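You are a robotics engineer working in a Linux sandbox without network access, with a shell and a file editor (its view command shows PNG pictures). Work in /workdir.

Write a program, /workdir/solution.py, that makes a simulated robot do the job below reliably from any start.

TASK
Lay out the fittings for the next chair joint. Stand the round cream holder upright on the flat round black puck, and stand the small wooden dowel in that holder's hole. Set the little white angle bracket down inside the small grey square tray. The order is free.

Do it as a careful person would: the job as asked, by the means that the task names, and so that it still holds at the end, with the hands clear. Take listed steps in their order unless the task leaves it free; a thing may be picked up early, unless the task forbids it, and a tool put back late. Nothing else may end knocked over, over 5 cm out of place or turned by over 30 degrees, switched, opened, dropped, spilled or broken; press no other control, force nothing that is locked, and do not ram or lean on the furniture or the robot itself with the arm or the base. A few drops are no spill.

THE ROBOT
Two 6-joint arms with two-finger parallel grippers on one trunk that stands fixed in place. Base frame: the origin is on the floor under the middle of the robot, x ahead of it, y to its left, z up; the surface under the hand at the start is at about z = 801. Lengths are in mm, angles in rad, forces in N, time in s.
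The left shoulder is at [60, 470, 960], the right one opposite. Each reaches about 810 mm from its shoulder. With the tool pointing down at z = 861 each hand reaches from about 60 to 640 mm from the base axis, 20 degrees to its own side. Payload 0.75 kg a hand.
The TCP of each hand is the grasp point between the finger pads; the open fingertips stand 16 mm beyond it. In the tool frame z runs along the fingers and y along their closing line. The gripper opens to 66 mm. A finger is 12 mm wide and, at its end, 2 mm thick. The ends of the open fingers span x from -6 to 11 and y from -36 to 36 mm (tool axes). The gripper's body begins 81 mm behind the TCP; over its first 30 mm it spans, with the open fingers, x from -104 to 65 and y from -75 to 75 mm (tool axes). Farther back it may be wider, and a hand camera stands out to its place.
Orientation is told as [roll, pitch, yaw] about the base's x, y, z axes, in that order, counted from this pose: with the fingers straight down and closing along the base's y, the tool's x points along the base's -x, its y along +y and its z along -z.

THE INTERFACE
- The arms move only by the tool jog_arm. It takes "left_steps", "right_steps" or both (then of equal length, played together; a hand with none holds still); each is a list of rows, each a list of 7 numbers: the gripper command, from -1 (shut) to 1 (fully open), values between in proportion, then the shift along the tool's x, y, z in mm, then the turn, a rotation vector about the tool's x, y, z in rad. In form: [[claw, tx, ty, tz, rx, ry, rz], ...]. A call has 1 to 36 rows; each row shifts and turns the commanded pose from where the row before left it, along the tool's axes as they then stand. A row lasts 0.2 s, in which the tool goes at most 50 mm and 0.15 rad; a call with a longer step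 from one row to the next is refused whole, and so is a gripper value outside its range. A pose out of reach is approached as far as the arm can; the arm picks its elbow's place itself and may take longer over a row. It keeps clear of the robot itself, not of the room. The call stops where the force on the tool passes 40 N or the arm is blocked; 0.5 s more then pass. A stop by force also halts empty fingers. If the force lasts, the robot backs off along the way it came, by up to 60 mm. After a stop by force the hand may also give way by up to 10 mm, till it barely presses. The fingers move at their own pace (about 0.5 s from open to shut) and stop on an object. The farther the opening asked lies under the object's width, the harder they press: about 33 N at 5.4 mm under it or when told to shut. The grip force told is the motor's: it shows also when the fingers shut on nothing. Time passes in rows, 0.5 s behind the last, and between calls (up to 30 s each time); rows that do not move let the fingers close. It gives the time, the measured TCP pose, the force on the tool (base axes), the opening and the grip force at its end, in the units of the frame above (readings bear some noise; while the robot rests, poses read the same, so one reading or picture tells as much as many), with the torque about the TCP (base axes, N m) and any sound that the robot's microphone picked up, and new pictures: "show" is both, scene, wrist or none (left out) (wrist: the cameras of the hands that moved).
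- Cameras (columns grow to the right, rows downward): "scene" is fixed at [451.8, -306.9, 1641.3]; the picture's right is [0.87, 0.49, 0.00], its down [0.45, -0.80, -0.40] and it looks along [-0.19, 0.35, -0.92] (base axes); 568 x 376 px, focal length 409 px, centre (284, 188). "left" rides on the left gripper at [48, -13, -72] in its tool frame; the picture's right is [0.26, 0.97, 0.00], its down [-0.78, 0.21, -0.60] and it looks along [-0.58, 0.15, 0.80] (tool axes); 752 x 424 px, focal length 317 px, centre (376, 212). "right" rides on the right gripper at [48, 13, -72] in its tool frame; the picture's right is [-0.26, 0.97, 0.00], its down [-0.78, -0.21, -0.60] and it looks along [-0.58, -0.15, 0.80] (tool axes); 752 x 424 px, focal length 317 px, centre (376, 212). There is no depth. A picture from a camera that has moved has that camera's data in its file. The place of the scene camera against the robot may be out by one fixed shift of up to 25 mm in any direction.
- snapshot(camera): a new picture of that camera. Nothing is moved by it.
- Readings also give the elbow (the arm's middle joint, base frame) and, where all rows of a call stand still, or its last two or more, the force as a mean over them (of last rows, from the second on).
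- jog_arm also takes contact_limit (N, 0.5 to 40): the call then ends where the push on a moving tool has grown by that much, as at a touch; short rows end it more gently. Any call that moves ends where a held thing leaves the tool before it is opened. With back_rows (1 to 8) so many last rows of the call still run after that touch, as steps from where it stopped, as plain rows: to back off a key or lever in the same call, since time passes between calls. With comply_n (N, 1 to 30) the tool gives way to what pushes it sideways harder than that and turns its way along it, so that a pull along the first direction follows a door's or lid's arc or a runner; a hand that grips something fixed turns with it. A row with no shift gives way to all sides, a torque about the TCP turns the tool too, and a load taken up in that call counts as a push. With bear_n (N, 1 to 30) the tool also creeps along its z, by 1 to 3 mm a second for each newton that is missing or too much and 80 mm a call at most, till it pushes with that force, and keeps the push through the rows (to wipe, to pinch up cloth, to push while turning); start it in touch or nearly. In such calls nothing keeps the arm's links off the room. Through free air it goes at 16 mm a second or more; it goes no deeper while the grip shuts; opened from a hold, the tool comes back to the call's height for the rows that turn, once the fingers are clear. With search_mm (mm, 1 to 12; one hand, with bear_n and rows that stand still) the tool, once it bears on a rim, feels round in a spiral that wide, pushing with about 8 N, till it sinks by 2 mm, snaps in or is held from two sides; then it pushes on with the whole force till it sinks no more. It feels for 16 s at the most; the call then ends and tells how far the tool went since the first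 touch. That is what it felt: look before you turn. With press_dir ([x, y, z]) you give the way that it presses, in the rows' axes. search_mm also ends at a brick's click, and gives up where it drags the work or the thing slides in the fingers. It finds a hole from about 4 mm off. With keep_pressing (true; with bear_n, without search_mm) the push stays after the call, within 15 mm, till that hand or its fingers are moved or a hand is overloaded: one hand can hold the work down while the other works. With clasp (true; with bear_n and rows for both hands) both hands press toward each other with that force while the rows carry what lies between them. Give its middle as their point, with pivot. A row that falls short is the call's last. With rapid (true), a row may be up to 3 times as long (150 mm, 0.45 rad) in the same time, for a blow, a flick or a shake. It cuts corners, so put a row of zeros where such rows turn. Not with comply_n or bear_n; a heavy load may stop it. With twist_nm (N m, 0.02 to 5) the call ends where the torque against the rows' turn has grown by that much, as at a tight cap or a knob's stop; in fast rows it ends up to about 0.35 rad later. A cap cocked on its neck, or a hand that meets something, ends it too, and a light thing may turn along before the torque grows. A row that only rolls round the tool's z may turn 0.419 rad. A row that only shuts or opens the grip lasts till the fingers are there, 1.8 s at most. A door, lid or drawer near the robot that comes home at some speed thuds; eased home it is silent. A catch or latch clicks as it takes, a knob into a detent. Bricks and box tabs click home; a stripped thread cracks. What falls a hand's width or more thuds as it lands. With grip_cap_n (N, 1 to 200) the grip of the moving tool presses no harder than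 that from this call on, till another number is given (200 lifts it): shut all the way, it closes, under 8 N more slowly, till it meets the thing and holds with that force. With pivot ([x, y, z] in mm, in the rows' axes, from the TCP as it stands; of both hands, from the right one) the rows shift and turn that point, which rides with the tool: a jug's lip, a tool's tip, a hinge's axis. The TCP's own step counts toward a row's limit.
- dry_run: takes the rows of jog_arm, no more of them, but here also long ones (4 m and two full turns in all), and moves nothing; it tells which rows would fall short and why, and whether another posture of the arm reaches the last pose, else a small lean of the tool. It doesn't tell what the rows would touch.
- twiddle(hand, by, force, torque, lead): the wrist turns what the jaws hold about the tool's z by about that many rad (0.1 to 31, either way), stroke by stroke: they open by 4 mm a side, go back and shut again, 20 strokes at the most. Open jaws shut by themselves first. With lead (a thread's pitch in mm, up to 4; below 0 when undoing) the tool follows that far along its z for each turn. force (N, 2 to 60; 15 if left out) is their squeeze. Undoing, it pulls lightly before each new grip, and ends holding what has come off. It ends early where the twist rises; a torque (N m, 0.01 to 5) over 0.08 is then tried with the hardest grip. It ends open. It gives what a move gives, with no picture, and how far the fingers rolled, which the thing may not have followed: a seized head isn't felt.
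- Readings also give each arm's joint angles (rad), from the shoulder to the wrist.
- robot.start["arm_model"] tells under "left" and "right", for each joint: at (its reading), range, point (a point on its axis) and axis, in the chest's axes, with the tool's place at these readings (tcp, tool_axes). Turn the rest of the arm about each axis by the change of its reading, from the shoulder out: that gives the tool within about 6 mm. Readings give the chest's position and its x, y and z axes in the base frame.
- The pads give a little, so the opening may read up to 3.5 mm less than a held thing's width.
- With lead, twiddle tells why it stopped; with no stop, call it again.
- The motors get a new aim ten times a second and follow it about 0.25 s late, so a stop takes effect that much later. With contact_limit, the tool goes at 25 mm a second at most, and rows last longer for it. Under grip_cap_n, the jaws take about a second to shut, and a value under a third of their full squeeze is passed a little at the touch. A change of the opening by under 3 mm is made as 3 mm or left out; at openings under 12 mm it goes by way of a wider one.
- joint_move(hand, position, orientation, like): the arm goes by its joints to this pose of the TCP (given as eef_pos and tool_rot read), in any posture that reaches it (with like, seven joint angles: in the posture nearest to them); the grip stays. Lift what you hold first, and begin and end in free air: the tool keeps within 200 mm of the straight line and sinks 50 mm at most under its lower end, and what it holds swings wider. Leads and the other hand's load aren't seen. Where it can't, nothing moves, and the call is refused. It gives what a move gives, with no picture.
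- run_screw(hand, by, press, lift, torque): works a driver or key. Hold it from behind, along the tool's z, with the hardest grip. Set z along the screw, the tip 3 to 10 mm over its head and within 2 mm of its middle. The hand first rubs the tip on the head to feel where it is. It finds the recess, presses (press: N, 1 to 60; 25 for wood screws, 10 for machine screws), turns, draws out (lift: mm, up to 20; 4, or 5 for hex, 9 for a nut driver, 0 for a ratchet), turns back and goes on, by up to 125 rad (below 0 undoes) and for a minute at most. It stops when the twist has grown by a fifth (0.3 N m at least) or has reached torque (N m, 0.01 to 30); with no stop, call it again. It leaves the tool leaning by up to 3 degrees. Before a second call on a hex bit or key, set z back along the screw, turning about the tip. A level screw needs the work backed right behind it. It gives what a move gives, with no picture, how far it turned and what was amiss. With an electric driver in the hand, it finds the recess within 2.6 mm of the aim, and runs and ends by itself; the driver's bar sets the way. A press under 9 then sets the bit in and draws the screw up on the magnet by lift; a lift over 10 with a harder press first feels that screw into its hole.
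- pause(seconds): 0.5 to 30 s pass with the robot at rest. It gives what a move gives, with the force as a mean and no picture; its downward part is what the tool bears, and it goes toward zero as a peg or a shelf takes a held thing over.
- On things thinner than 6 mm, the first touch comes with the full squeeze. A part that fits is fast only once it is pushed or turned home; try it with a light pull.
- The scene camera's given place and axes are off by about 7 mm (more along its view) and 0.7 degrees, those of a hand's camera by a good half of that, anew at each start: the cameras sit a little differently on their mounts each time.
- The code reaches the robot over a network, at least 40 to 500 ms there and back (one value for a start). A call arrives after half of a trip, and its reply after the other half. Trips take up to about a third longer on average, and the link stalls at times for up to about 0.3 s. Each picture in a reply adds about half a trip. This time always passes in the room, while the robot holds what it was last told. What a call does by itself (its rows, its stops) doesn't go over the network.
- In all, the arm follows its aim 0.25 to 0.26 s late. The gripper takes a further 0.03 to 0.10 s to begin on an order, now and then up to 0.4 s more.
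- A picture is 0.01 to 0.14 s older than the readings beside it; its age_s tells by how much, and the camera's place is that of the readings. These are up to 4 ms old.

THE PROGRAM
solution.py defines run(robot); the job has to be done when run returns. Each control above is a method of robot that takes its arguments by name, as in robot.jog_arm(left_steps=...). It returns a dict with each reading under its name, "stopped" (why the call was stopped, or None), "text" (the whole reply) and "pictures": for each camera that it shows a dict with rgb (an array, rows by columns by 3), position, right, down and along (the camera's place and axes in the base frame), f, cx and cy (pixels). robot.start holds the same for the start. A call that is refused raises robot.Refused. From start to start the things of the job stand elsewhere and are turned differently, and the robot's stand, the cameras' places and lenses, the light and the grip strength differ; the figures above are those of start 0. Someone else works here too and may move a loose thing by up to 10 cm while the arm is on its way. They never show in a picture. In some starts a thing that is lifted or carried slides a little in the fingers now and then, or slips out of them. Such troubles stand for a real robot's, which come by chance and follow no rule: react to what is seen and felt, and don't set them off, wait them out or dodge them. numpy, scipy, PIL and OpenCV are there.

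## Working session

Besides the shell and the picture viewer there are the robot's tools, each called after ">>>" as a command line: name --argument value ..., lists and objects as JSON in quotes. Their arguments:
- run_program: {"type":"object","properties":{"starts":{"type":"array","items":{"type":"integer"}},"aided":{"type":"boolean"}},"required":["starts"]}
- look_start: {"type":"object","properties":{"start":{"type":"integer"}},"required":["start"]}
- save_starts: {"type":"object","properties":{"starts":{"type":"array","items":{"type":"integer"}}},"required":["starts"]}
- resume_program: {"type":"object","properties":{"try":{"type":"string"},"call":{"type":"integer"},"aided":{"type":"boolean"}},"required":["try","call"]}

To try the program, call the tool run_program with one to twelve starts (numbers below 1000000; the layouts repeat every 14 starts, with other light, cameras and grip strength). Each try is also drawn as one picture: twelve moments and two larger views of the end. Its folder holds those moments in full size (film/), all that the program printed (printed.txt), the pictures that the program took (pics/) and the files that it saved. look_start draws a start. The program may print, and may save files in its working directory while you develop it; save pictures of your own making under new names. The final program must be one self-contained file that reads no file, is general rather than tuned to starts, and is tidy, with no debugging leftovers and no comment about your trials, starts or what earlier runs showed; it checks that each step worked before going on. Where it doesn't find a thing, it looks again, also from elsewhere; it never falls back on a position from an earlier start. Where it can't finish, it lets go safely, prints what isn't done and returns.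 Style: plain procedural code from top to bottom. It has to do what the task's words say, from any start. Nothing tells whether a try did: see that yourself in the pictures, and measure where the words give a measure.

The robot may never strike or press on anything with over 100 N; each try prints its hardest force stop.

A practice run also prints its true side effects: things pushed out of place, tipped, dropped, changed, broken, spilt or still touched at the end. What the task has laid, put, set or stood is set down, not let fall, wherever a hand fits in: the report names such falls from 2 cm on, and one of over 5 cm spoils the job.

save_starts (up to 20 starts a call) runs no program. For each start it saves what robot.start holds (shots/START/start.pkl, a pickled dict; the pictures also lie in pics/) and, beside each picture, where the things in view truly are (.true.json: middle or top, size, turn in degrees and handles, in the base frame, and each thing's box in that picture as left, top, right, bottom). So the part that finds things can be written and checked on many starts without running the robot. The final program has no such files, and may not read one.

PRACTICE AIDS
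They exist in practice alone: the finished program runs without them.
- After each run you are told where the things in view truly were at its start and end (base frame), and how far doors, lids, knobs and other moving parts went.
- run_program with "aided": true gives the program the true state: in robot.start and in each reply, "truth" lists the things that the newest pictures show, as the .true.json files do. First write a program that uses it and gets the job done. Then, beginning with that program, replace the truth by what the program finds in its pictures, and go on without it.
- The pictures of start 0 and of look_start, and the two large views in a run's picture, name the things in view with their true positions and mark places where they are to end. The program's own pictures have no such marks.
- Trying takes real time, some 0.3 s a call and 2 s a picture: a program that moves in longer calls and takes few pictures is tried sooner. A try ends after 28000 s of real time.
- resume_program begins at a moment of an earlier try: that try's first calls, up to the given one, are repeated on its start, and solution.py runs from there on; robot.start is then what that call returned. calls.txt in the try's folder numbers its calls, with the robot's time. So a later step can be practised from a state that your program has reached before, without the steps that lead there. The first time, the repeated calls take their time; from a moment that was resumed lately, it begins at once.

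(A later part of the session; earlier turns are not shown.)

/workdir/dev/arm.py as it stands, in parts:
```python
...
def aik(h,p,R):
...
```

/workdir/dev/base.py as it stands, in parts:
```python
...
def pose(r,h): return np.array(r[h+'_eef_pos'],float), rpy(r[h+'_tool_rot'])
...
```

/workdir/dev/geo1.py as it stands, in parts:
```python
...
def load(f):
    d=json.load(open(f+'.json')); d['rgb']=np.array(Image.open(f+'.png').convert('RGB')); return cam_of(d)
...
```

View /workdir/m.png

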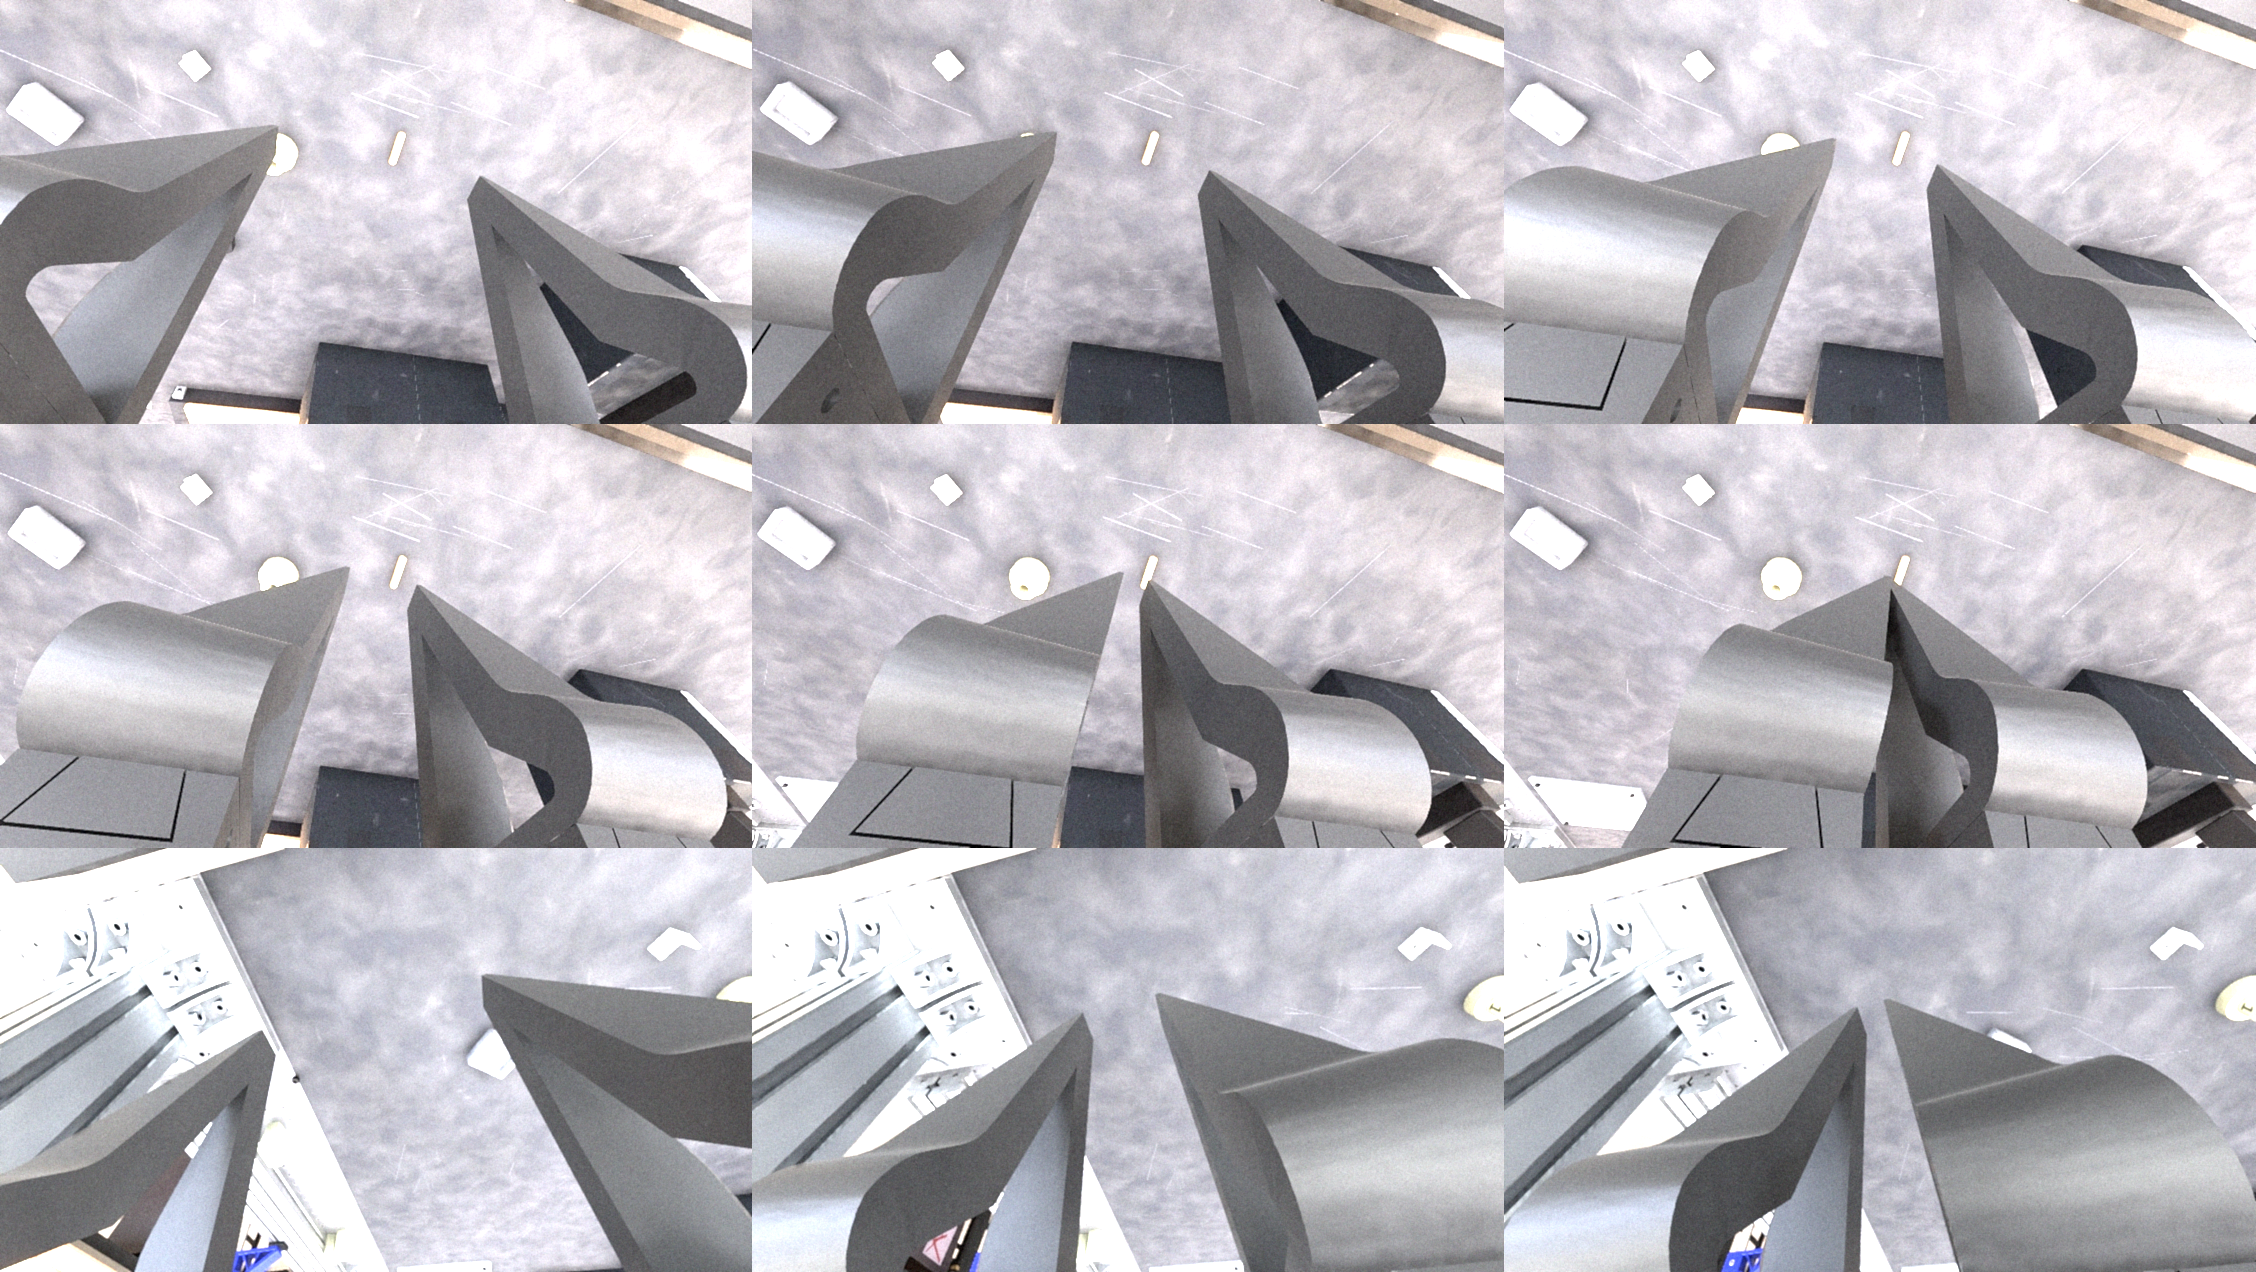

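```bash
cd /workdir/dev; cat > lag1.py <<'E'
import pickle,numpy as np
from base import *
exec(open('arm.py').read())
np.set_printoptions(linewidth=220,suppress=True,precision=0)
def ik(h,p,R):
    s=aik(h,p,R); return np.delete(s[0],2) if s else None
for run in ['002_start0','003_start0','004_start0','005_start8']:
    L=pickle.load(open(f'../runs/{run}/log.pkl','rb')); prev={}
    print(run)
    for e in L:
        if 'h' not in e: continue
        h=e['h']; qr=ik(h,*pose(e['r'],h)); qc=ik(h,*e['cmd'])
        if qr is None or qc is None: continue
        qj=np.delete(e['r'][h+'_joint angles'],2)
        if h in prev and run!='003_start0' and (abs(qc-prev[h][1]).max()>.001): print(f"{e['tag'][:8]:8s}",h[0],'dcmd',(qc-prev[h][1])*1e3,'dread',(qr-prev[h][0])*1e3,'lag',(qc-qr)*1e3,'ik-j',(qr-qj)*1e3)
        prev[h]=qr,qc
E
python3 lag1.py | cut -c1-200 | awk 'NR<150'
```

```text
002_start0
holder   l dcmd [ -48.  270.   -2.    1. -280.  -47.] dread [ -47.  253.   15.    1. -275.  -48.] lag [ -1.  18. -17.   0.  -5.   1.] ik-j [ 1.  1. -2. -0.  2. -0.]
holder   l dcmd [   0.   61.  123.    0. -184.    0.] dread [  -3.   67.   94.    2. -173.   -5.] lag [  3.  13.  10.  -0. -10.   5.] ik-j [ 0. -4.  4.  0. -1. -0.]
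step0    l dcmd [-2.  2. -3.  0.  1. -2.] dread [-0.  2.  1.  0. -4. -0.] lag [ 1. 13.  5. -0. -5.  3.] ik-j [-0. -3.  1.  0. -1. -0.]
step0    l dcmd [-2.  2. -3.  0.  1. -2.] dread [-0.  0.  1.  0. -2. -0.] lag [-0. 14.  1. -0. -2.  2.] ik-j [-0. -3.  2.  0. -1. -0.]
step0    l dcmd [-2.  2. -3.  0.  1. -2.] dread [-1.  4. -1. -1.  1. -1.] lag [-1. 12. -1.  1. -2.  0.] ik-j [ 1. -2.  1. -1.  0.  1.]
step0    l dcmd [-2.  2. -3.  0.  1. -2.] dread [-2.  0.  2.  0. -3. -2.] lag [-1. 13. -6.  1.  2.  0.] ik-j [ 1. -3.  3. -1. -2.  0.]
step0    l dcmd [-2.  2. -3.  0.  1. -2.] dread [-2.  5. -6.  2.  4. -3.] lag [-1. 10. -3. -0. -1.  2.] ik-j [-0. -1. -0.  0.  2. -0.]
step0    l dcmd [-2.  2. -3.  0.  1. -2.] dread [-2.  1. -2.  0.  1. -2.] lag [-1. 11. -4. -0. -1.  2.] ik-j [-0. -0.  0.  0.  1. -0.]
step0    l dcmd [ 2. -2.  3.  0. -1.  2.] dread [-0.  1. -1.  0.  0. -0.] lag [ 1.  8.  0. -0. -3.  3.] ik-j [-0. -2. -1.  0.  1. -0.]
step0    l dcmd [ 2. -2.  3.  0. -1.  2.] dread [ 0.  0. -0. -0.  0.  0.] lag [ 3.  6.  4. -0. -4.  5.] ik-j [-0. -1.  1.  0.  2. -0.]
step0    l dcmd [ 2. -2.  3.  0. -1.  2.] dread [ 2.  1.  0. -0. -1.  2.] lag [ 3.  4.  7. -0. -5.  5.] ik-j [-0. -1. -1.  0.  1.  2.]
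step0    l dcmd [ 2. -2.  3.  0. -1.  2.] dread [ 2. -1.  3. -0. -2.  2.] lag [ 2.  3.  7. -0. -4.  4.] ik-j [ 1. -2.  2.  0. -1. -0.]
step0    l dcmd [ 2. -2.  3.  0. -1.  2.] dread [ 2.  2.  1. -1.  1.  3.] lag [ 2. -1.  9.  0. -7.  4.] ik-j [-1.  0. -0. -0.  2.  1.]
step0    l dcmd [ 2. -2.  3.  0. -1.  2.] dread [ 0. -0.  1. -0. -1.  0.] lag [ 3. -2. 10.  0. -7.  5.] ik-j [-0. -0. -1. -0.  1.  2.]
step1    l dcmd [-1. -3.  5.  0. -2. -1.] dread [ 2. -0.  4.  1. -0.  2.] lag [ 0. -5. 11. -1. -9.  2.] ik-j [-1. -0.  1.  1.  1.  1.]
step1    l dcmd [-1. -3.  5.  0. -2. -1.] dread [ 0. -2. 10. -1. -7.  0.] lag [-1. -6.  6. -0. -3.  1.] ik-j [-0. -2.  2. -2. -1.  2.]
step1    l dcmd [-1. -3.  5.  0. -2. -1.] dread [-0. -0.  1.  1. -0. -1.] lag [-2. -9.  9. -1. -5.  1.] ik-j [-1. -2.  2. -1. -2.  1.]
step1    l dcmd [-1. -3.  5.  0. -2. -1.] dread [ 0.  1.  5. -2.  0.  2.] lag [ -3. -12.   9.   1.  -7.  -3.] ik-j [-1. -2.  1. -3. -1.  3.]
step1    l dcmd [-1. -3.  5.  0. -2. -1.] dread [-2.  0.  2.  1.  0. -3.] lag [ -2. -15.  11.   0.  -9.  -0.] ik-j [-1. -1. -0. -2.  1.  2.]
step1    l dcmd [-1. -3.  5.  0. -2. -1.] dread [-1. -0.  1. -0. -1. -1.] lag [ -2. -17.  15.   0. -11.  -0.] ik-j [ 0. -2.  1. -2.  2.  1.]
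step1    l dcmd [ 1.  3. -5.  0.  2.  1.] dread [-0. -1.  3.  1. -4. -1.] lag [ -1. -13.   7.  -1.  -5.   2.] ik-j [-0. -3.  2. -1. -0.  0.]
step1    l dcmd [ 1.  3. -5.  0.  2.  1.] dread [-0. -0.  1. -0. -0. -0.] lag [  1. -11.   2.  -1.  -3.   3.] ik-j [-0. -1.  0. -1. -1.  0.]
step1    l dcmd [ 1.  3. -5.  0.  2.  1.] dread [ 0.  0. -1.  0.  0.  0.] lag [ 2. -8. -2. -1. -1.  4.] ik-j [-0. -1. -0. -1. -0.  0.]
step1    l dcmd [ 1.  3. -5.  0.  2.  1.] dread [ 0. -0. -2. -1. -0.  1.] lag [ 2. -5. -4. -0.  1.  5.] ik-j [-0. -1.  1. -2. -0.  1.]
step1    l dcmd [ 1.  3. -5.  0.  2.  1.] dread [ 1. -1. -6. -1.  4.  2.] lag [ 3. -2. -3.  0. -1.  4.] ik-j [ 1. -1.  3. -2.  0.  2.]
step1    l dcmd [ 1.  3. -5.  0.  2.  1.] dread [ 0.  1. -2.  0.  1.  0.] lag [ 3.  0. -6.  0.  0.  4.] ik-j [-1. -1.  1. -2.  1.  2.]
step2    l dcmd [ 0. -1. -1.  0.  3.  0.] dread [ 1.  1. -6.  1.  3. -1.] lag [ 3. -1. -2. -1.  0.  5.] ik-j [ 0. -0.  2. -1.  1.  2.]
step2    l dcmd [ 0. -1. -1.  0.  3.  0.] dread [ 0. -0. -0.  0.  1.  0.] lag [ 2. -2. -3. -1.  2.  5.] ik-j [ 0. -0.  1. -1. -0.  2.]
step2    l dcmd [ 0. -1. -1.  0.  3.  0.] dread [ 0. -0. -1.  1.  4. -0.] lag [ 2. -4. -3. -1.  1.  5.] ik-j [ 0. -1.  1. -1. -1. -0.]
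step2    l dcmd [ 0. -1. -2.  0.  3.  0.] dread [ 1. -0. -1. -1.  2.  1.] lag [ 2. -5. -4. -1.  2.  4.] ik-j [ 1. -1.  1. -1. -0.  1.]
step2    l dcmd [ 0. -1. -2.  0.  3.  0.] dread [-0.  1. -5. -0.  7. -0.] lag [ 2. -7. -0. -0. -2.  4.] ik-j [ 1.  0. -1. -2.  1.  1.]
step2    l dcmd [ 0. -1. -2.  0.  3.  0.] dread [-0. -1.  0.  1. -1. -1.] lag [ 2. -7. -2. -2.  2.  5.] ik-j [ 0. -1.  1. -0. -0. -0.]
step2    l dcmd [ 0.  1.  2.  0. -3.  0.] dread [ 0.  0. -1.  0.  0.  0.] lag [ 2. -6.  0. -2. -1.  5.] ik-j [ 1. -1.  0. -0.  0.  0.]
step2    l dcmd [ 0.  1.  2.  0. -3.  0.] dread [ 0. -0. -0. -0.  0.  0.] lag [ 2. -5.  2. -2. -4.  5.] ik-j [ 1. -1. -0. -0.  0.  0.]
step2    l dcmd [ 0.  1.  2.  0. -3.  0.] dread [ 0. -0.  1. -1. -1.  1.] lag [ 2. -3.  3. -1. -6.  4.] ik-j [ 1. -1.  2. -1. -0.  1.]
step2    l dcmd [ 0.  1.  1.  0. -3.  0.] dread [-0.  0. -0. -0.  0. -0.] lag [ 2. -2.  5. -1. -9.  4.] ik-j [ 1. -1.  2. -1. -0.  1.]
step2    l dcmd [ 0.  1.  1.  0. -3. -0.] dread [ 0.  1. -1.  1. -0. -0.] lag [  2.  -2.   7.  -1. -11.   4.] ik-j [-1. -0. -1. -1.  1.  0.]
step2    l dcmd [ 0.  1.  1.  0. -3.  0.] dread [ 0. -1.  1. -1. -3.  1.] lag [  2.   0.   7.  -1. -11.   4.] ik-j [-1. -1.  0. -1.  0.  1.]
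holder   l dcmd [ -31.   33.  -58.    0.   24. 1169.] dread [ -27.   21.  -42.   -1.   12. 1168.] lag [-3. 13. -9.  0.  2.  5.] ik-j [ 1. -1.  1. -2.  1.  1.]
dowel    l dcmd [ -182.  -150.   198.     0.   -49. -1382.] dread [ -183.  -109.   185.     6.   -45. -1370.] lag [ -1. -27.   5.  -6.  -2.  -6.] ik-j [-0. -2.  1. -1.  0.  2.]
dowel    l dcmd [   0.   72.   64.    0. -136.   -0.] dread [  -1.   33.   58.    1. -130.   -4.] lag [-0. 12. 10. -6. -9. -2.] ik-j [ 1. -3.  4. -1. -3.  2.]
up       l dcmd [   0. -124. -157.    0.  281.    0.] dread [  -3.  -94. -109.    1.  247.   -2.] lag [  3. -17. -37.  -7.  25.   0.] ik-j [ 0. -1.  1. -2.  1.  1.]
up       l dcmd [ -43. -469.  282.    0.  187.  -43.] dread [ -44. -470.  243.    1.  203.  -43.] lag [  4. -16.   2.  -8.   9.   0.] ik-j [ 0. -0.  0. -1. -1.  2.]
br       r dcmd [   0.   92.   80.    0. -173.   -0.] dread [  -4.   89.   91.    2. -181.   -4.] lag [ -2.  13.   9.  -7. -10.  -2.] ik-j [ 0. -2.  3. -0. -1.  2.]
br       r dcmd [    0.     0.     0.     0.     0. -1200.] dread [   -1.     2.     6.    -2.   -10. -1201.] lag [-0. 11.  3. -5.  0. -1.] ik-j [ 1. -1.  2.  0.  1.  1.]
tray     r dcmd [ -70.  212. -339.    0.  128. 1130.] dread [ -65.  208. -329.   -0.  129. 1122.] lag [-5. 15. -7. -5. -1.  7.] ik-j [-0. -1.  1.  0. -1.  2.]
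003_start0
004_start0
j0       l dcmd [ 3.  0. -0. -0.  0. -0.] dread [  0.   0.   1. -37.  -1.  40.] lag [  -23.    56.    15. -2319.    20.  2243.] ik-j [  0.  -2.   3. -11.  -2.  12.]
j0       l dcmd [ 3.  0. -0. -0.  0.  0.] dread [ 4. -0.  0.  2.  1.  0.] lag [  -24.    56.    14. -2321.    19.  2243.] ik-j [-0. -2.  3. -0. -1.  0.]
j0       l dcmd [ 3. -0.  0. -0.  0. -0.] dread [ -0.   0.  -0.  47.   0. -51.] lag [  -21.    56.    15. -2368.    19.  2294.] ik-j [ -0.  -2.   3.  15.  -1. -14.]
j0       l dcmd [ 3.  0. -0.  0.  0.  0.] dread [  3.   1.  -0.  21.   0. -19.] lag [  -21.    54.    15. -2389.    19.  2313.] ik-j [  0.  -3.   2.  21.  -1. -21.]
j0       l dcmd [ 3. -0.  0.  0.  0. -0.] dread [  3.   1.   0. -22.   1.  19.] lag [  -21.    54.    15. -2368.    19.  2294.] ik-j [-0. -2.  2. -1. -0.  3.]
j0       l dcmd [ 3.  0. -0.  0.  0. -0.] dread [ 3.  0. -1. -0.  1. -2.] lag [  -22.    53.    16. -2367.    17.  2296.] ik-j [-0. -2.  1.  4.  1. -3.]
j0       l dcmd [ 3. -0.  0. -0. -0.  0.] dread [  1.   1.  -0. -38.  -6.  38.] lag [  -20.    53.    16. -2329.    24.  2257.] ik-j [  1.  -1.   1. -22.  -0.  22.]
j0       l dcmd [ 3.  0. -0.  0.  0.  0.] dread [  5.   0.  -0. -31.   2.  33.] lag [  -21.    52.    16. -2298.    21.  2224.] ik-j [  1.  -1.   1. -36.   2.  40.]
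j0       l dcmd [ 3.  0.  0. -0. -0. -0.] dread [ 4. -0.  1.  1. -1.  1.] lag [  -22.    53.    15. -2299.    23.  2223.] ik-j [  0.  -1.   2. -10.   1.  13.]
j0       l dcmd [ 3. -0.  0. -0.  0. -0.] dread [  1.  -0.  -0.  54.  -1. -60.] lag [  -20.    53.    16. -2352.    24.  2283.] ik-j [-1. -1.  2.  5. -0. -5.]
j0       l dcmd [-3.  0.  0.  0.  0.  0.] dread [ -0.   0.  -0.  41.   0. -40.] lag [  -23.    53.    16. -2393.    23.  2323.] ik-j [-1. -3.  2.  0.  0.  0.]
j0       l dcmd [-3.  0.  0.  0.  0.  0.] dread [-2.  0.  1.  4.  1. -3.] lag [  -24.    53.    14. -2397.    23.  2326.] ik-j [ -1.  -3.   3. -24.  -0.  25.]
j0       l dcmd [-3. -0.  0. -0. -0. -0.] dread [ -0.   1.  -2.  39.   6. -36.] lag [  -27.    52.    16. -2436.    17.  2362.] ik-j [ -1.  -2.   1.  14.  -0. -13.]
j0       l dcmd [-3.  0. -0.  0.  0. -0.] dread [ -5.   0.   0. -16.   1.  12.] lag [  -25.    51.    16. -2421.    16.  2350.] ik-j [  1.  -2.   1. -28.   0.  29.]
j0       l dcmd [-3. -0.  0. -0. -0.  0.] dread [ -1.   0.  -0. -28.  -1.  34.] lag [  -27.    51.    16. -2392.    17.  2316.] ik-j [  0.  -2.   1. -22.  -1.  23.]
j0       l dcmd [-3.  0. -0.  0.  0.  0.] dread [ -3.   0.   0. -52.  -1.  47.] lag [  -27.    51.    16. -2340.    19.  2269.] ik-j [  1.  -2.   1. -14.   0.  16.]
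j0       l dcmd [-3. -0.  0. -0.  0. -0.] dread [ -6.   0.  -0.  24.  -5. -30.] lag [  -24.    51.    16. -2364.    23.  2300.] ik-j [-1. -2.  1.  1. -3. -2.]
j0       l dcmd [-3.  0. -0.  0.  0.  0.] dread [  1.   0.   1. -99.   2. 109.] lag [  -28.    51.    15. -2265.    22.  2190.] ik-j [-1. -2.  2. -9. -1. 11.]
j0       l dcmd [-3. -0.  0.  0. -0. -0.] dread [ -1.  -0.   0. -36.   2.  33.] lag [  -30.    51.    15. -2230.    20.  2157.] ik-j [  2.  -2.   3. -25.   1.  28.]
j0       l dcmd [-3.  0. -0. -0.  0.  0.] dread [ -6.   0.   1.  26.  -3. -31.] lag [  -27.    51.    14. -2256.    23.  2188.] ik-j [ -1.  -1.   2. -23.  -0.  25.]
j0       l dcmd [-3. -0.  0.  0.  0. -0.] dread [  -4.    0.    0.  112.   -1. -109.] lag [  -26.    51.    13. -2368.    23.  2297.] ik-j [-1. -3.  2. -9. -1.  8.]
j0       l dcmd [-3.  0. -0.  0.  0. -0.] dread [ -3.  -0.  -0. -27.   2.  25.] lag [  -26.    51.    14. -2340.    21.  2272.] ik-j [ -1.  -4.   1.  14.   1. -14.]
j0       l dcmd [-3.  0.  0. -0. -0.  0.] dread [ -4.   1.   1. -53.  -3.  57.] lag [  -25.    50.    13. -2287.    24.  2214.] ik-j [ -1.  -3.   2. -22.  -2.  23.]
j0       l dcmd [-3. -0.  0.  0.  0. -0.] dread [ -1.   0.  -0. -29.   2.  30.] lag [  -27.    50.    13. -2258.    23.  2185.] ik-j [ -1.  -3.   2. -39.   0.  39.]
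j0       l dcmd [-3.  0.  0.  0.  0. -0.] dread [ -5.  -0.   1.  10.  -4. -13.] lag [  -25.    51.    12. -2268.    27.  2197.] ik-j [  0.  -3.   3. -23.  -3.  23.]
j0       l dcmd [-3.  0. -0.  0.  0.  0.] dread [ -2.   0.   0.  51.  -1. -55.] lag [  -26.    50.    12. -2319.    28.  2252.] ik-j [ -1.  -3.   3. -20.  -3.  20.]
j0       l dcmd [-3. -0.  0. -0.  0.  0.] dread [-1. -0.  0. 16.  6. -9.] lag [  -28.    50.    11. -2335.    22.  2261.] ik-j [  1.  -3.   3. -30.  -2.  31.]
j0       l dcmd [-3. -0.  0.  0.  0. -0.] dread [ -3.   1.  -1.  28.   1. -30.] lag [  -29.    50.    12. -2363.    21.  2291.] ik-j [ -0.  -2.   2. -31.  -0.  32.]
j0       l dcmd [-3.  0. -0. -0.  0.  0.] dread [ -6.  -1.   1.  32.  -2. -33.] lag [  -26.    50.    11. -2396.    23.  2324.] ik-j [-1. -3.  3. -5. -2.  8.]
j0       l dcmd [-3.  0.  0. -0. -0. -0.] dread [ -2.   0.  -1.  36.   2. -36.] lag [  -26.    50.    13. -2432.    21.  2361.] ik-j [ 0. -2.  2. 10. -1. -7.]
j0       l dcmd [3. 0. 0. 0. 0. 0.] dread [-1.  0.  0.  7. -1. -8.] lag [  -22.    50.    12. -2439.    22.  2369.] ik-j [-1. -2.  2.  8. -1. -8.]
j0       l dcmd [ 3. -0.  0.  0. -0. -0.] dread [  1.   0.   0. -31.  -1.  33.] lag [  -20.    50.    12. -2408.    23.  2335.] ik-j [  0.  -2.   2. -18.  -2.  19.]
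j0       l dcmd [ 3.  0. -0. -0. -0.  0.] dread [  3.   1.  -1. -15.   2.  16.] lag [  -20.    49.    13. -2393.    21.  2319.] ik-j [ -0.  -2.   2. -12.  -0.  14.]
j0       l dcmd [ 3.  0. -0.  0.  0. -0.] dread [ 4. -1.  0. -3. -0.  1.] lag [  -22.    50.    13. -2391.    21.  2318.] ik-j [ 1. -2.  2.  9. -0. -7.]
j0       l dcmd [ 3. -0.  0.  0.  0. -0.] dread [  4.  -0.   1. -69.   0.  72.] lag [  -22.    50.    12. -2322.    21.  2247.] ik-j [  1.  -2.   3. -31.  -0.  32.]
j0       l dcmd [ 3.  0.  0. -0.  0.  0.] dread [  4.   1.  -1. -39.   2.  39.] lag [  -23.    49.    13. -2283.    19.  2208.] ik-j [  2.  -2.   2. -28.  -1.  29.]
j0       l dcmd [ 3.  0. -0. -0. -0.  0.] dread [  2.  -0.   1. -21.  -0.  18.] lag [  -22.    49.    12. -2262.    20.  2190.] ik-j [ -0.  -3.   3. -39.  -1.  39.]
j0       l dcmd [ 3.  0.  0.  0.  0. -0.] dread [  2.   0.   0. -12.  -2.  11.] lag [  -22.    49.    12. -2250.    22.  2179.] ik-j [  0.  -2.   3. -40.  -1.  41.]
j0       l dcmd [ 3. -0.  0. -0.  0.  0.] dread [  2.  -0.  -0.  87.  -1. -84.] lag [  -21.    49.    12. -2337.    23.  2264.] ik-j [-1. -3.  3.  9. -2. -6.]
j0       l dcmd [ 3.  0. -0. -0.  0.  0.] dread [ 3.  1. -0. -4. -0.  5.] lag [  -21.    49.    13. -2333.    23.  2259.] ik-j [-1. -2.  3.  1. -2. -1.]
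j1       l dcmd [-0.  3.  0. -0. -0.  0.] dread [  2.   0.  -0. -44.   2.  46.] lag [  -23.    52.    13. -2289.    21.  2213.] ik-j [  1.  -2.   2. -20.  -0.  21.]
j1       l dcmd [-0.  3.  0. -0. -0.  0.] dread [  0.   0.  -0.  24.   0. -27.] lag [  -23.    54.    13. -2313.    21.  2240.] ik-j [  1.  -2.   2. -12.  -0.  11.]
j1       l dcmd [-0.  3.  0. -0. -0.  0.] dread [  0.   1.  -0.  29.   0. -29.] lag [  -24.    57.    14. -2343.    20.  2269.] ik-j [ -0.  -1.   2. -10.   0.  10.]
j1       l dcmd [-0.  3. -0. -0. -0.  0.] dread [  0.   1.   0. -24.  -1.  26.] lag [  -24.    59.    13. -2318.    21.  2244.] ik-j [ -0.  -2.   2. -12.  -0.  12.]
j1       l dcmd [-0.  3.  0. -0. -0.  0.] dread [  1.   3.  -1. -49.  -0.  45.] lag [  -24.    58.    14. -2270.    21.  2199.] ik-j [ 0. -1.  1. -8. -0.  9.]
j1       l dcmd [-0.  3. -0. -0. -0.  0.] dread [  0.   1.   1.  21.  -1. -20.] lag [  -24.    60.    13. -2291.    22.  2219.] ik-j [  1.  -2.   2. -30.   1.  32.]
j1       l dcmd [-0.  3.  0. -0. -0.  0.] dread [-0.  1.  2. -8. -1.  8.] lag [  -24.    62.    11. -2284.    23.  2211.] ik-j [  0.  -2.   1. -35.  -0.  35.]
j1       l dcmd [-0.  3.  0. -0. -0.  0.] dread [  1.   3.  -0. -23.  -0.  23.] lag [  -25.    62.    11. -2261.    23.  2188.] ik-j [  1.  -2.   1. -18.   0.  21.]
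j1       l dcmd [-0.  3. -0. -0. -0.  0.] dread [-0.  1.  2.  4. -1. -5.] lag [  -24.    63.    10. -2265.    25.  2193.] ik-j [  1.  -1.   1. -23.  -1.  23.]
j1       l dcmd [-0.  3.  0. -0. -0.  0.] dread [  1.   9.   0. -34.   2.  34.] lag [  -25.    58.     9. -2232.    22.  2159.] ik-j [  1.  -2.   1. -12.   1.  13.]
j1       l dcmd [ 0. -3.  0.  0.  0. -0.] dread [  0.   0.   1. -30.  -2.  31.] lag [  -25.    54.     8. -2202.    24.  2127.] ik-j [ -1.  -2.   2. -42.  -0.  44.]
j1       l dcmd [ 0. -3.  0.  0.  0. -0.] dread [  -1.    1.   -1.  139.    1. -143.] lag [  -24.    50.     9. -2340.    23.  2270.] ik-j [  1.  -1.   1.  31.  -1. -31.]
j1       l dcmd [ 0. -3. -0.  0.  0. -0.] dread [  1.  -0.   1. -28.   1.  32.] lag [  -25.    48.     9. -2312.    23.  2238.] ik-j [ -0.  -1.   2. -18.  -0.  18.]
j1       l dcmd [ 0. -3.  0.  0.  0. -0.] dread [ -0.   1.  -1.  28.   3. -28.] lag [  -25.    44.    10. -2340.    20.  2266.] ik-j [ -0.  -0.   1. -28.  -1.  30.]
j1       l dcmd [ 0. -3.  0.  0.  0. -0.] dread [ -1.  -0.  -0.  64.   1. -66.] lag [  -25.    41.    10. -2404.    19.  2331.] ik-j [  1.  -0.   2. -22.  -2.  22.]
j1       l dcmd [ 0. -3. -0.  0.  0. -0.] dread [ 0.  0. -2.  2.  1. -3.] lag [  -25.    38.    12. -2406.    18.  2335.] ik-j [ 1. -0.  0.  1.  1. -1.]
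j1       l dcmd [ 0. -3.  0.  0.  0. -0.] dread [  1.  -1.   2. -48.  -0.  50.] lag [  -25.    36.    10. -2358.    18.  2285.] ik-j [  2.  -2.   2. -31.   1.  33.]
j1       l dcmd [ 0. -3.  0.  0.  0. -0.] dread [ -1.   0.  -1. -26.  -0.  28.] lag [  -25.    33.    11. -2331.    18.  2257.] ik-j [  1.  -1.   3. -20.  -2.  21.]
j1       l dcmd [ 0. -3.  0.  0.  0. -0.] dread [  0.  -0.   0. -41.   0.  40.] lag [  -25.    30.    11. -2291.    18.  2217.] ik-j [ -0.  -1.   3. -34.  -2.  34.]
j1       l dcmd [ 0. -3.  0.  0.  0. -0.] dread [  0.  -1.  -0.  14.   1. -14.] lag [  -25.    28.    12. -2305.    17.  2231.] ik-j [ -0.  -2.   3. -18.  -1.  20.]
j1       l dcmd [ 0. -3.  0.  0.  0. -0.] dread [-1. -0.  1. -1. -2.  1.] lag [  -25.    25.    11. -2304.    20.  2230.] ik-j [ -1.  -2.   3. -16.  -3.  16.]
j1       l dcmd [ 0. -3.  0.  0.  0. -0.] dread [ 1. -0. -1.  1.  2. -1.] lag [  -25.    22.    12. -2305.    17.  2231.] ik-j [-0. -1.  2.  2. -1. -2.]
j1       l dcmd [ 0. -3.  0.  0.  0. -0.] dread [  0.  -1.   0. -26.   1.  27.] lag [  -25.    21.    12. -2279.    16.  2204.] ik-j [ -0.  -2.   2. -16.   0.  16.]
j1       l dcmd [ 0. -3.  0.  0.  0. -0.] dread [ -0.   0.  -0. -26.  -3.  24.] lag [  -25.    17.    12. -2253.    19.  2181.] ik-j [ -0.  -2.   2. -19.  -0.  18.]
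j1       l dcmd [ 0. -3. -0.  0.  0. -0.] dread [ 0. -1.  0.  5.  0. -4.] lag [  -25.    15.    12. -2257.    19.  2185.] ik-j [ -0.  -1.   2. -28.  -0.  30.]
j1       l dcmd [ 0. -3.  0.  0.  0. -0.] dread [ -1.  -2.   0.  25.  -3. -25.] lag [  -24.    14.    12. -2282.    21.  2210.] ik-j [  1.  -1.   3. -15.  -3.  13.]
j1       l dcmd [ 0. -3. -0.  0.  0. -0.] dread [  0.  -3.  -1. -11.   1.  10.] lag [  -25.    14.    13. -2271.    20.  2200.] ik-j [  1.  -0.   3. -40.  -2.  39.]
j1       l dcmd [ 0. -3.  0.  0.  0. -0.] dread [ -0.  -1.  -1.  53.   0. -54.] lag [  -25.    12.    14. -2324.    20.  2254.] ik-j [  1.  -1.   2. -16.  -1.  18.]
j1       l dcmd [ 0. -3. -0.  0.  0. -0.] dread [ -0.  -3.  -2.  56.   3. -55.] lag [  -25.    12.    16. -2379.    17.  2309.] ik-j [  1.  -2.   4. -26.  -2.  27.]
j1       l dcmd [ 0. -3.  0.  0.  0. -0.] dread [ -2.  -5.  -2. -13.  -2.  13.] lag [  -23.    14.    17. -2367.    19.  2295.] ik-j [  0.  -1.   2. -26.  -0.  28.]
j1       l dcmd [-0.  3. -0. -0. -0.  0.] dread [ -0.  -0.  -1.  13.   1. -13.] lag [  -22.    17.    18. -2380.    18.  2308.] ik-j [-0. -2.  1.  5.  0. -6.]
j1       l dcmd [-0.  3.  0. -0. -0.  0.] dread [  2.  -1.  -1. -28.   1.  29.] lag [  -24.    21.    19. -2352.    17.  2279.] ik-j [ 0. -3.  3. -4.  1.  6.]
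j1       l dcmd [-0.  3. -0. -0. -0.  0.] dread [ -0.   0.   1. -45.  -3.  45.] lag [  -24.    24.    18. -2307.    20.  2235.] ik-j [ 0. -2.  3. -9. -1. 10.]
j1       l dcmd [-0.  3.  0. -0. -0.  0.] dread [  1.  -0.  -1. -58.   3.  59.] lag [  -25.    27.    19. -2249.    17.  2175.] ik-j [  1.  -2.   3. -23.   1.  24.]
j1       l dcmd [-0.  3. -0. -0. -0.  0.] dread [  0.  -0.   1.  27.  -2. -26.] lag [  -25.    30.    18. -2276.    19.  2201.] ik-j [  1.  -1.   2. -31.  -0.  33.]
j1       l dcmd [-0.  3.  0. -0. -0.  0.] dread [ -0.  -0.  -0.  39.   1. -37.] lag [  -24.    34.    18. -2315.    18.  2238.] ik-j [  1.  -1.   3. -18.   1.  19.]
j1       l dcmd [-0.  3. -0. -0. -0.  0.] dread [  0.   0.   0. -50.   0.  51.] lag [  -25.    37.    18. -2265.    18.  2187.] ik-j [  1.  -1.   4. -46.   1.  49.]
j1       l dcmd [-0.  3.  0. -0. -0.  0.] dread [ -1.  -0.  -0.  22.  -5. -29.] lag [  -24.    40.    18. -2287.    23.  2217.] ik-j [  1.  -1.   1. -27.  -1.  28.]
j1       l dcmd [-0.  3.  0. -0. -0.  0.] dread [ -1.   0.  -0.  56.  -0. -55.] lag [  -23.    43.    18. -2343.    24.  2271.] ik-j [ -0.  -1.   1.  20.  -1. -21.]
j1       l dcmd [-0.  3.  0. -0. -0.  0.] dread [ -0.  -0.   1. -57.  -1.  58.] lag [  -23.    46.    17. -2286.    24.  2213.] ik-j [-0. -1.  2. -4. -2.  3.]
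j3       l dcmd [ 0. -0.  3.  0. -0.  0.] dread [ 1.  0.  0. 11.  2. -9.] lag [  -24.    46.    20. -2297.    23.  2223.] ik-j [ 0. -1.  2.  4.  0. -4.]
j3       l dcmd [ 0. -0.  3.  0. -0.  0.] dread [  0.   0.   1. -15.  -1.  15.] lag [  -24.    46.    22. -2283.    23.  2208.] ik-j [  0.  -1.   1. -10.  -1.  10.]
j3       l dcmd [ 0. -0.  3.  0. -0.  0.] dread [  2.   0.   7. -50.   1.  52.] lag [  -26.    46.    19. -2232.    22.  2156.] ik-j [ -0.  -1.   3. -33.  -1.  34.]
j3       l dcmd [ 0. -0.  3.  0. -0.  0.] dread [  0.  -1.   4.  31.   1. -31.] lag [  -26.    47.    17. -2263.    21.  2188.] ik-j [  0.  -2.   3. -20.  -1.  21.]
j3       l dcmd [ 0. -0.  3.  0. -0.  0.] dread [ -1.   2.   5. -24.  -1.  22.] lag [  -25.    45.    15. -2239.    22.  2166.] ik-j [ -0.  -0.   1. -35.  -2.  36.]
j3       l dcmd [ 0. -0.  3.  0. -0.  0.] dread [ -0.  -2.   8.  40.  -2. -42.] lag [  -25.    46.    10. -2279.    24.  2207.] ik-j [-1. -2.  2. -2. -2.  2.]
j3       l dcmd [ 0. -0.  3.  0. -0.  0.] dread [ 0.  0.  0.  5.  1. -3.] lag [  -25.    46.    13. -2284.    24.  2210.] ik-j [-0. -2.  2. -6. -1.  6.]
j3       l dcmd [ 0. -0.  3.  0. -0.  0.] dread [ -0.   0.   3. -43.  -0.  44.] lag [  -25.    46.    13. -2242.    24.  2166.] ik-j [ -0.  -2.   2. -13.  -1.  14.]
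j3       l dcmd [ 0. -0.  3.  0. -0.  0.] dread [ 2. -0.  1.  4.  1. -0.] lag [  -27.    47.    15. -2246.    23.  2166.] ik-j [ -0.  -2.   1. -11.  -0.  12.]
j3       l dcmd [ 0. -0.  3.  0. -0.  0.] dread [  0.   0.   1.  72.   5. -74.] lag [  -28.    46.    17. -2318.    18.  2241.] ik-j [  0.  -2.   0.  18.   0. -18.]
j3       l dcmd [-0.  0. -3. -0.  0. -0.] dread [  1.  -0.   0.  10.   2. -15.] lag [  -28.    46.    14. -2329.    16.  2256.] ik-j [ 1. -2.  0. -4.  1.  5.]
j3       l dcmd [-0.  0. -3. -0.  0. -0.] dread [ -1.  -0.   1.  14.  -2. -13.] lag [  -27.    47.    10. -2342.    18.  2268.] ik-j [-1. -2.  1.  5.  1. -4.]
j3       l dcmd [-0.  0. -3. -0.  0. -0.] dread [ -0.   0.   1. -24.  -2.  26.] lag [  -27.    47.     6. -2318.    20.  2242.] ik-j [ -1.  -2.   3. -40.  -1.  41.]
j3       l dcmd [-0.  0. -3. -0.  0. -0.] dread [ -0.   0.  -3.  70.   2. -71.] lag [  -27.    47.     5. -2387.    18.  2314.] ik-j [  1.  -2.   2. -23.   1.  25.]
j3       l dcmd [-0.  0. -3. -0.  0. -0.] dread [ -2.   1.  -1. -22.  -3.  20.] lag [  -25.    46.     3. -2365.    20.  2294.] ik-j [-1. -2.  1. -3. -2.  4.]
j3       l dcmd [-0.  0. -3. -0.  0. -0.] dread [  1.  -1.  -3. -15.   1.  17.] lag [  -25.    47.     3. -2350.    19.  2278.] ik-j [ -0.  -2.   2. -24.  -1.  25.]
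j3       l dcmd [-0.  0. -3. -0.  0. -0.] dread [ -1.   0.  -3.  71.   0. -72.] lag [  -25.    47.     3. -2421.    19.  2350.] ik-j [ -1.  -2.   0.  16.  -1. -15.]
j3       l dcmd [-0.  0. -3. -0.  0. -0.] dread [ -0.  -0.  -3. -47.  -0.  45.] lag [  -25.    47.     3. -2374.    20.  2305.] ik-j [  1.  -2.   3. -17.  -1.  19.]
j3       l dcmd [-0.  0. -3. -0.  0. -0.] dread [  0.   1.  -8.  20.   3. -18.] lag [  -25.    46.     8. -2394.    16.  2323.] ik-j [  1.  -1.   3. -20.  -1.  22.]
j3       l dcmd [-0.  0. -3. -0.  0. -0.] dread [  0.  -1.  -1. -15.   2.  12.] lag [  -25.    47.     6. -2379.    15.  2310.] ik-j [  1.  -2.   1. -10.   1.  11.]
```

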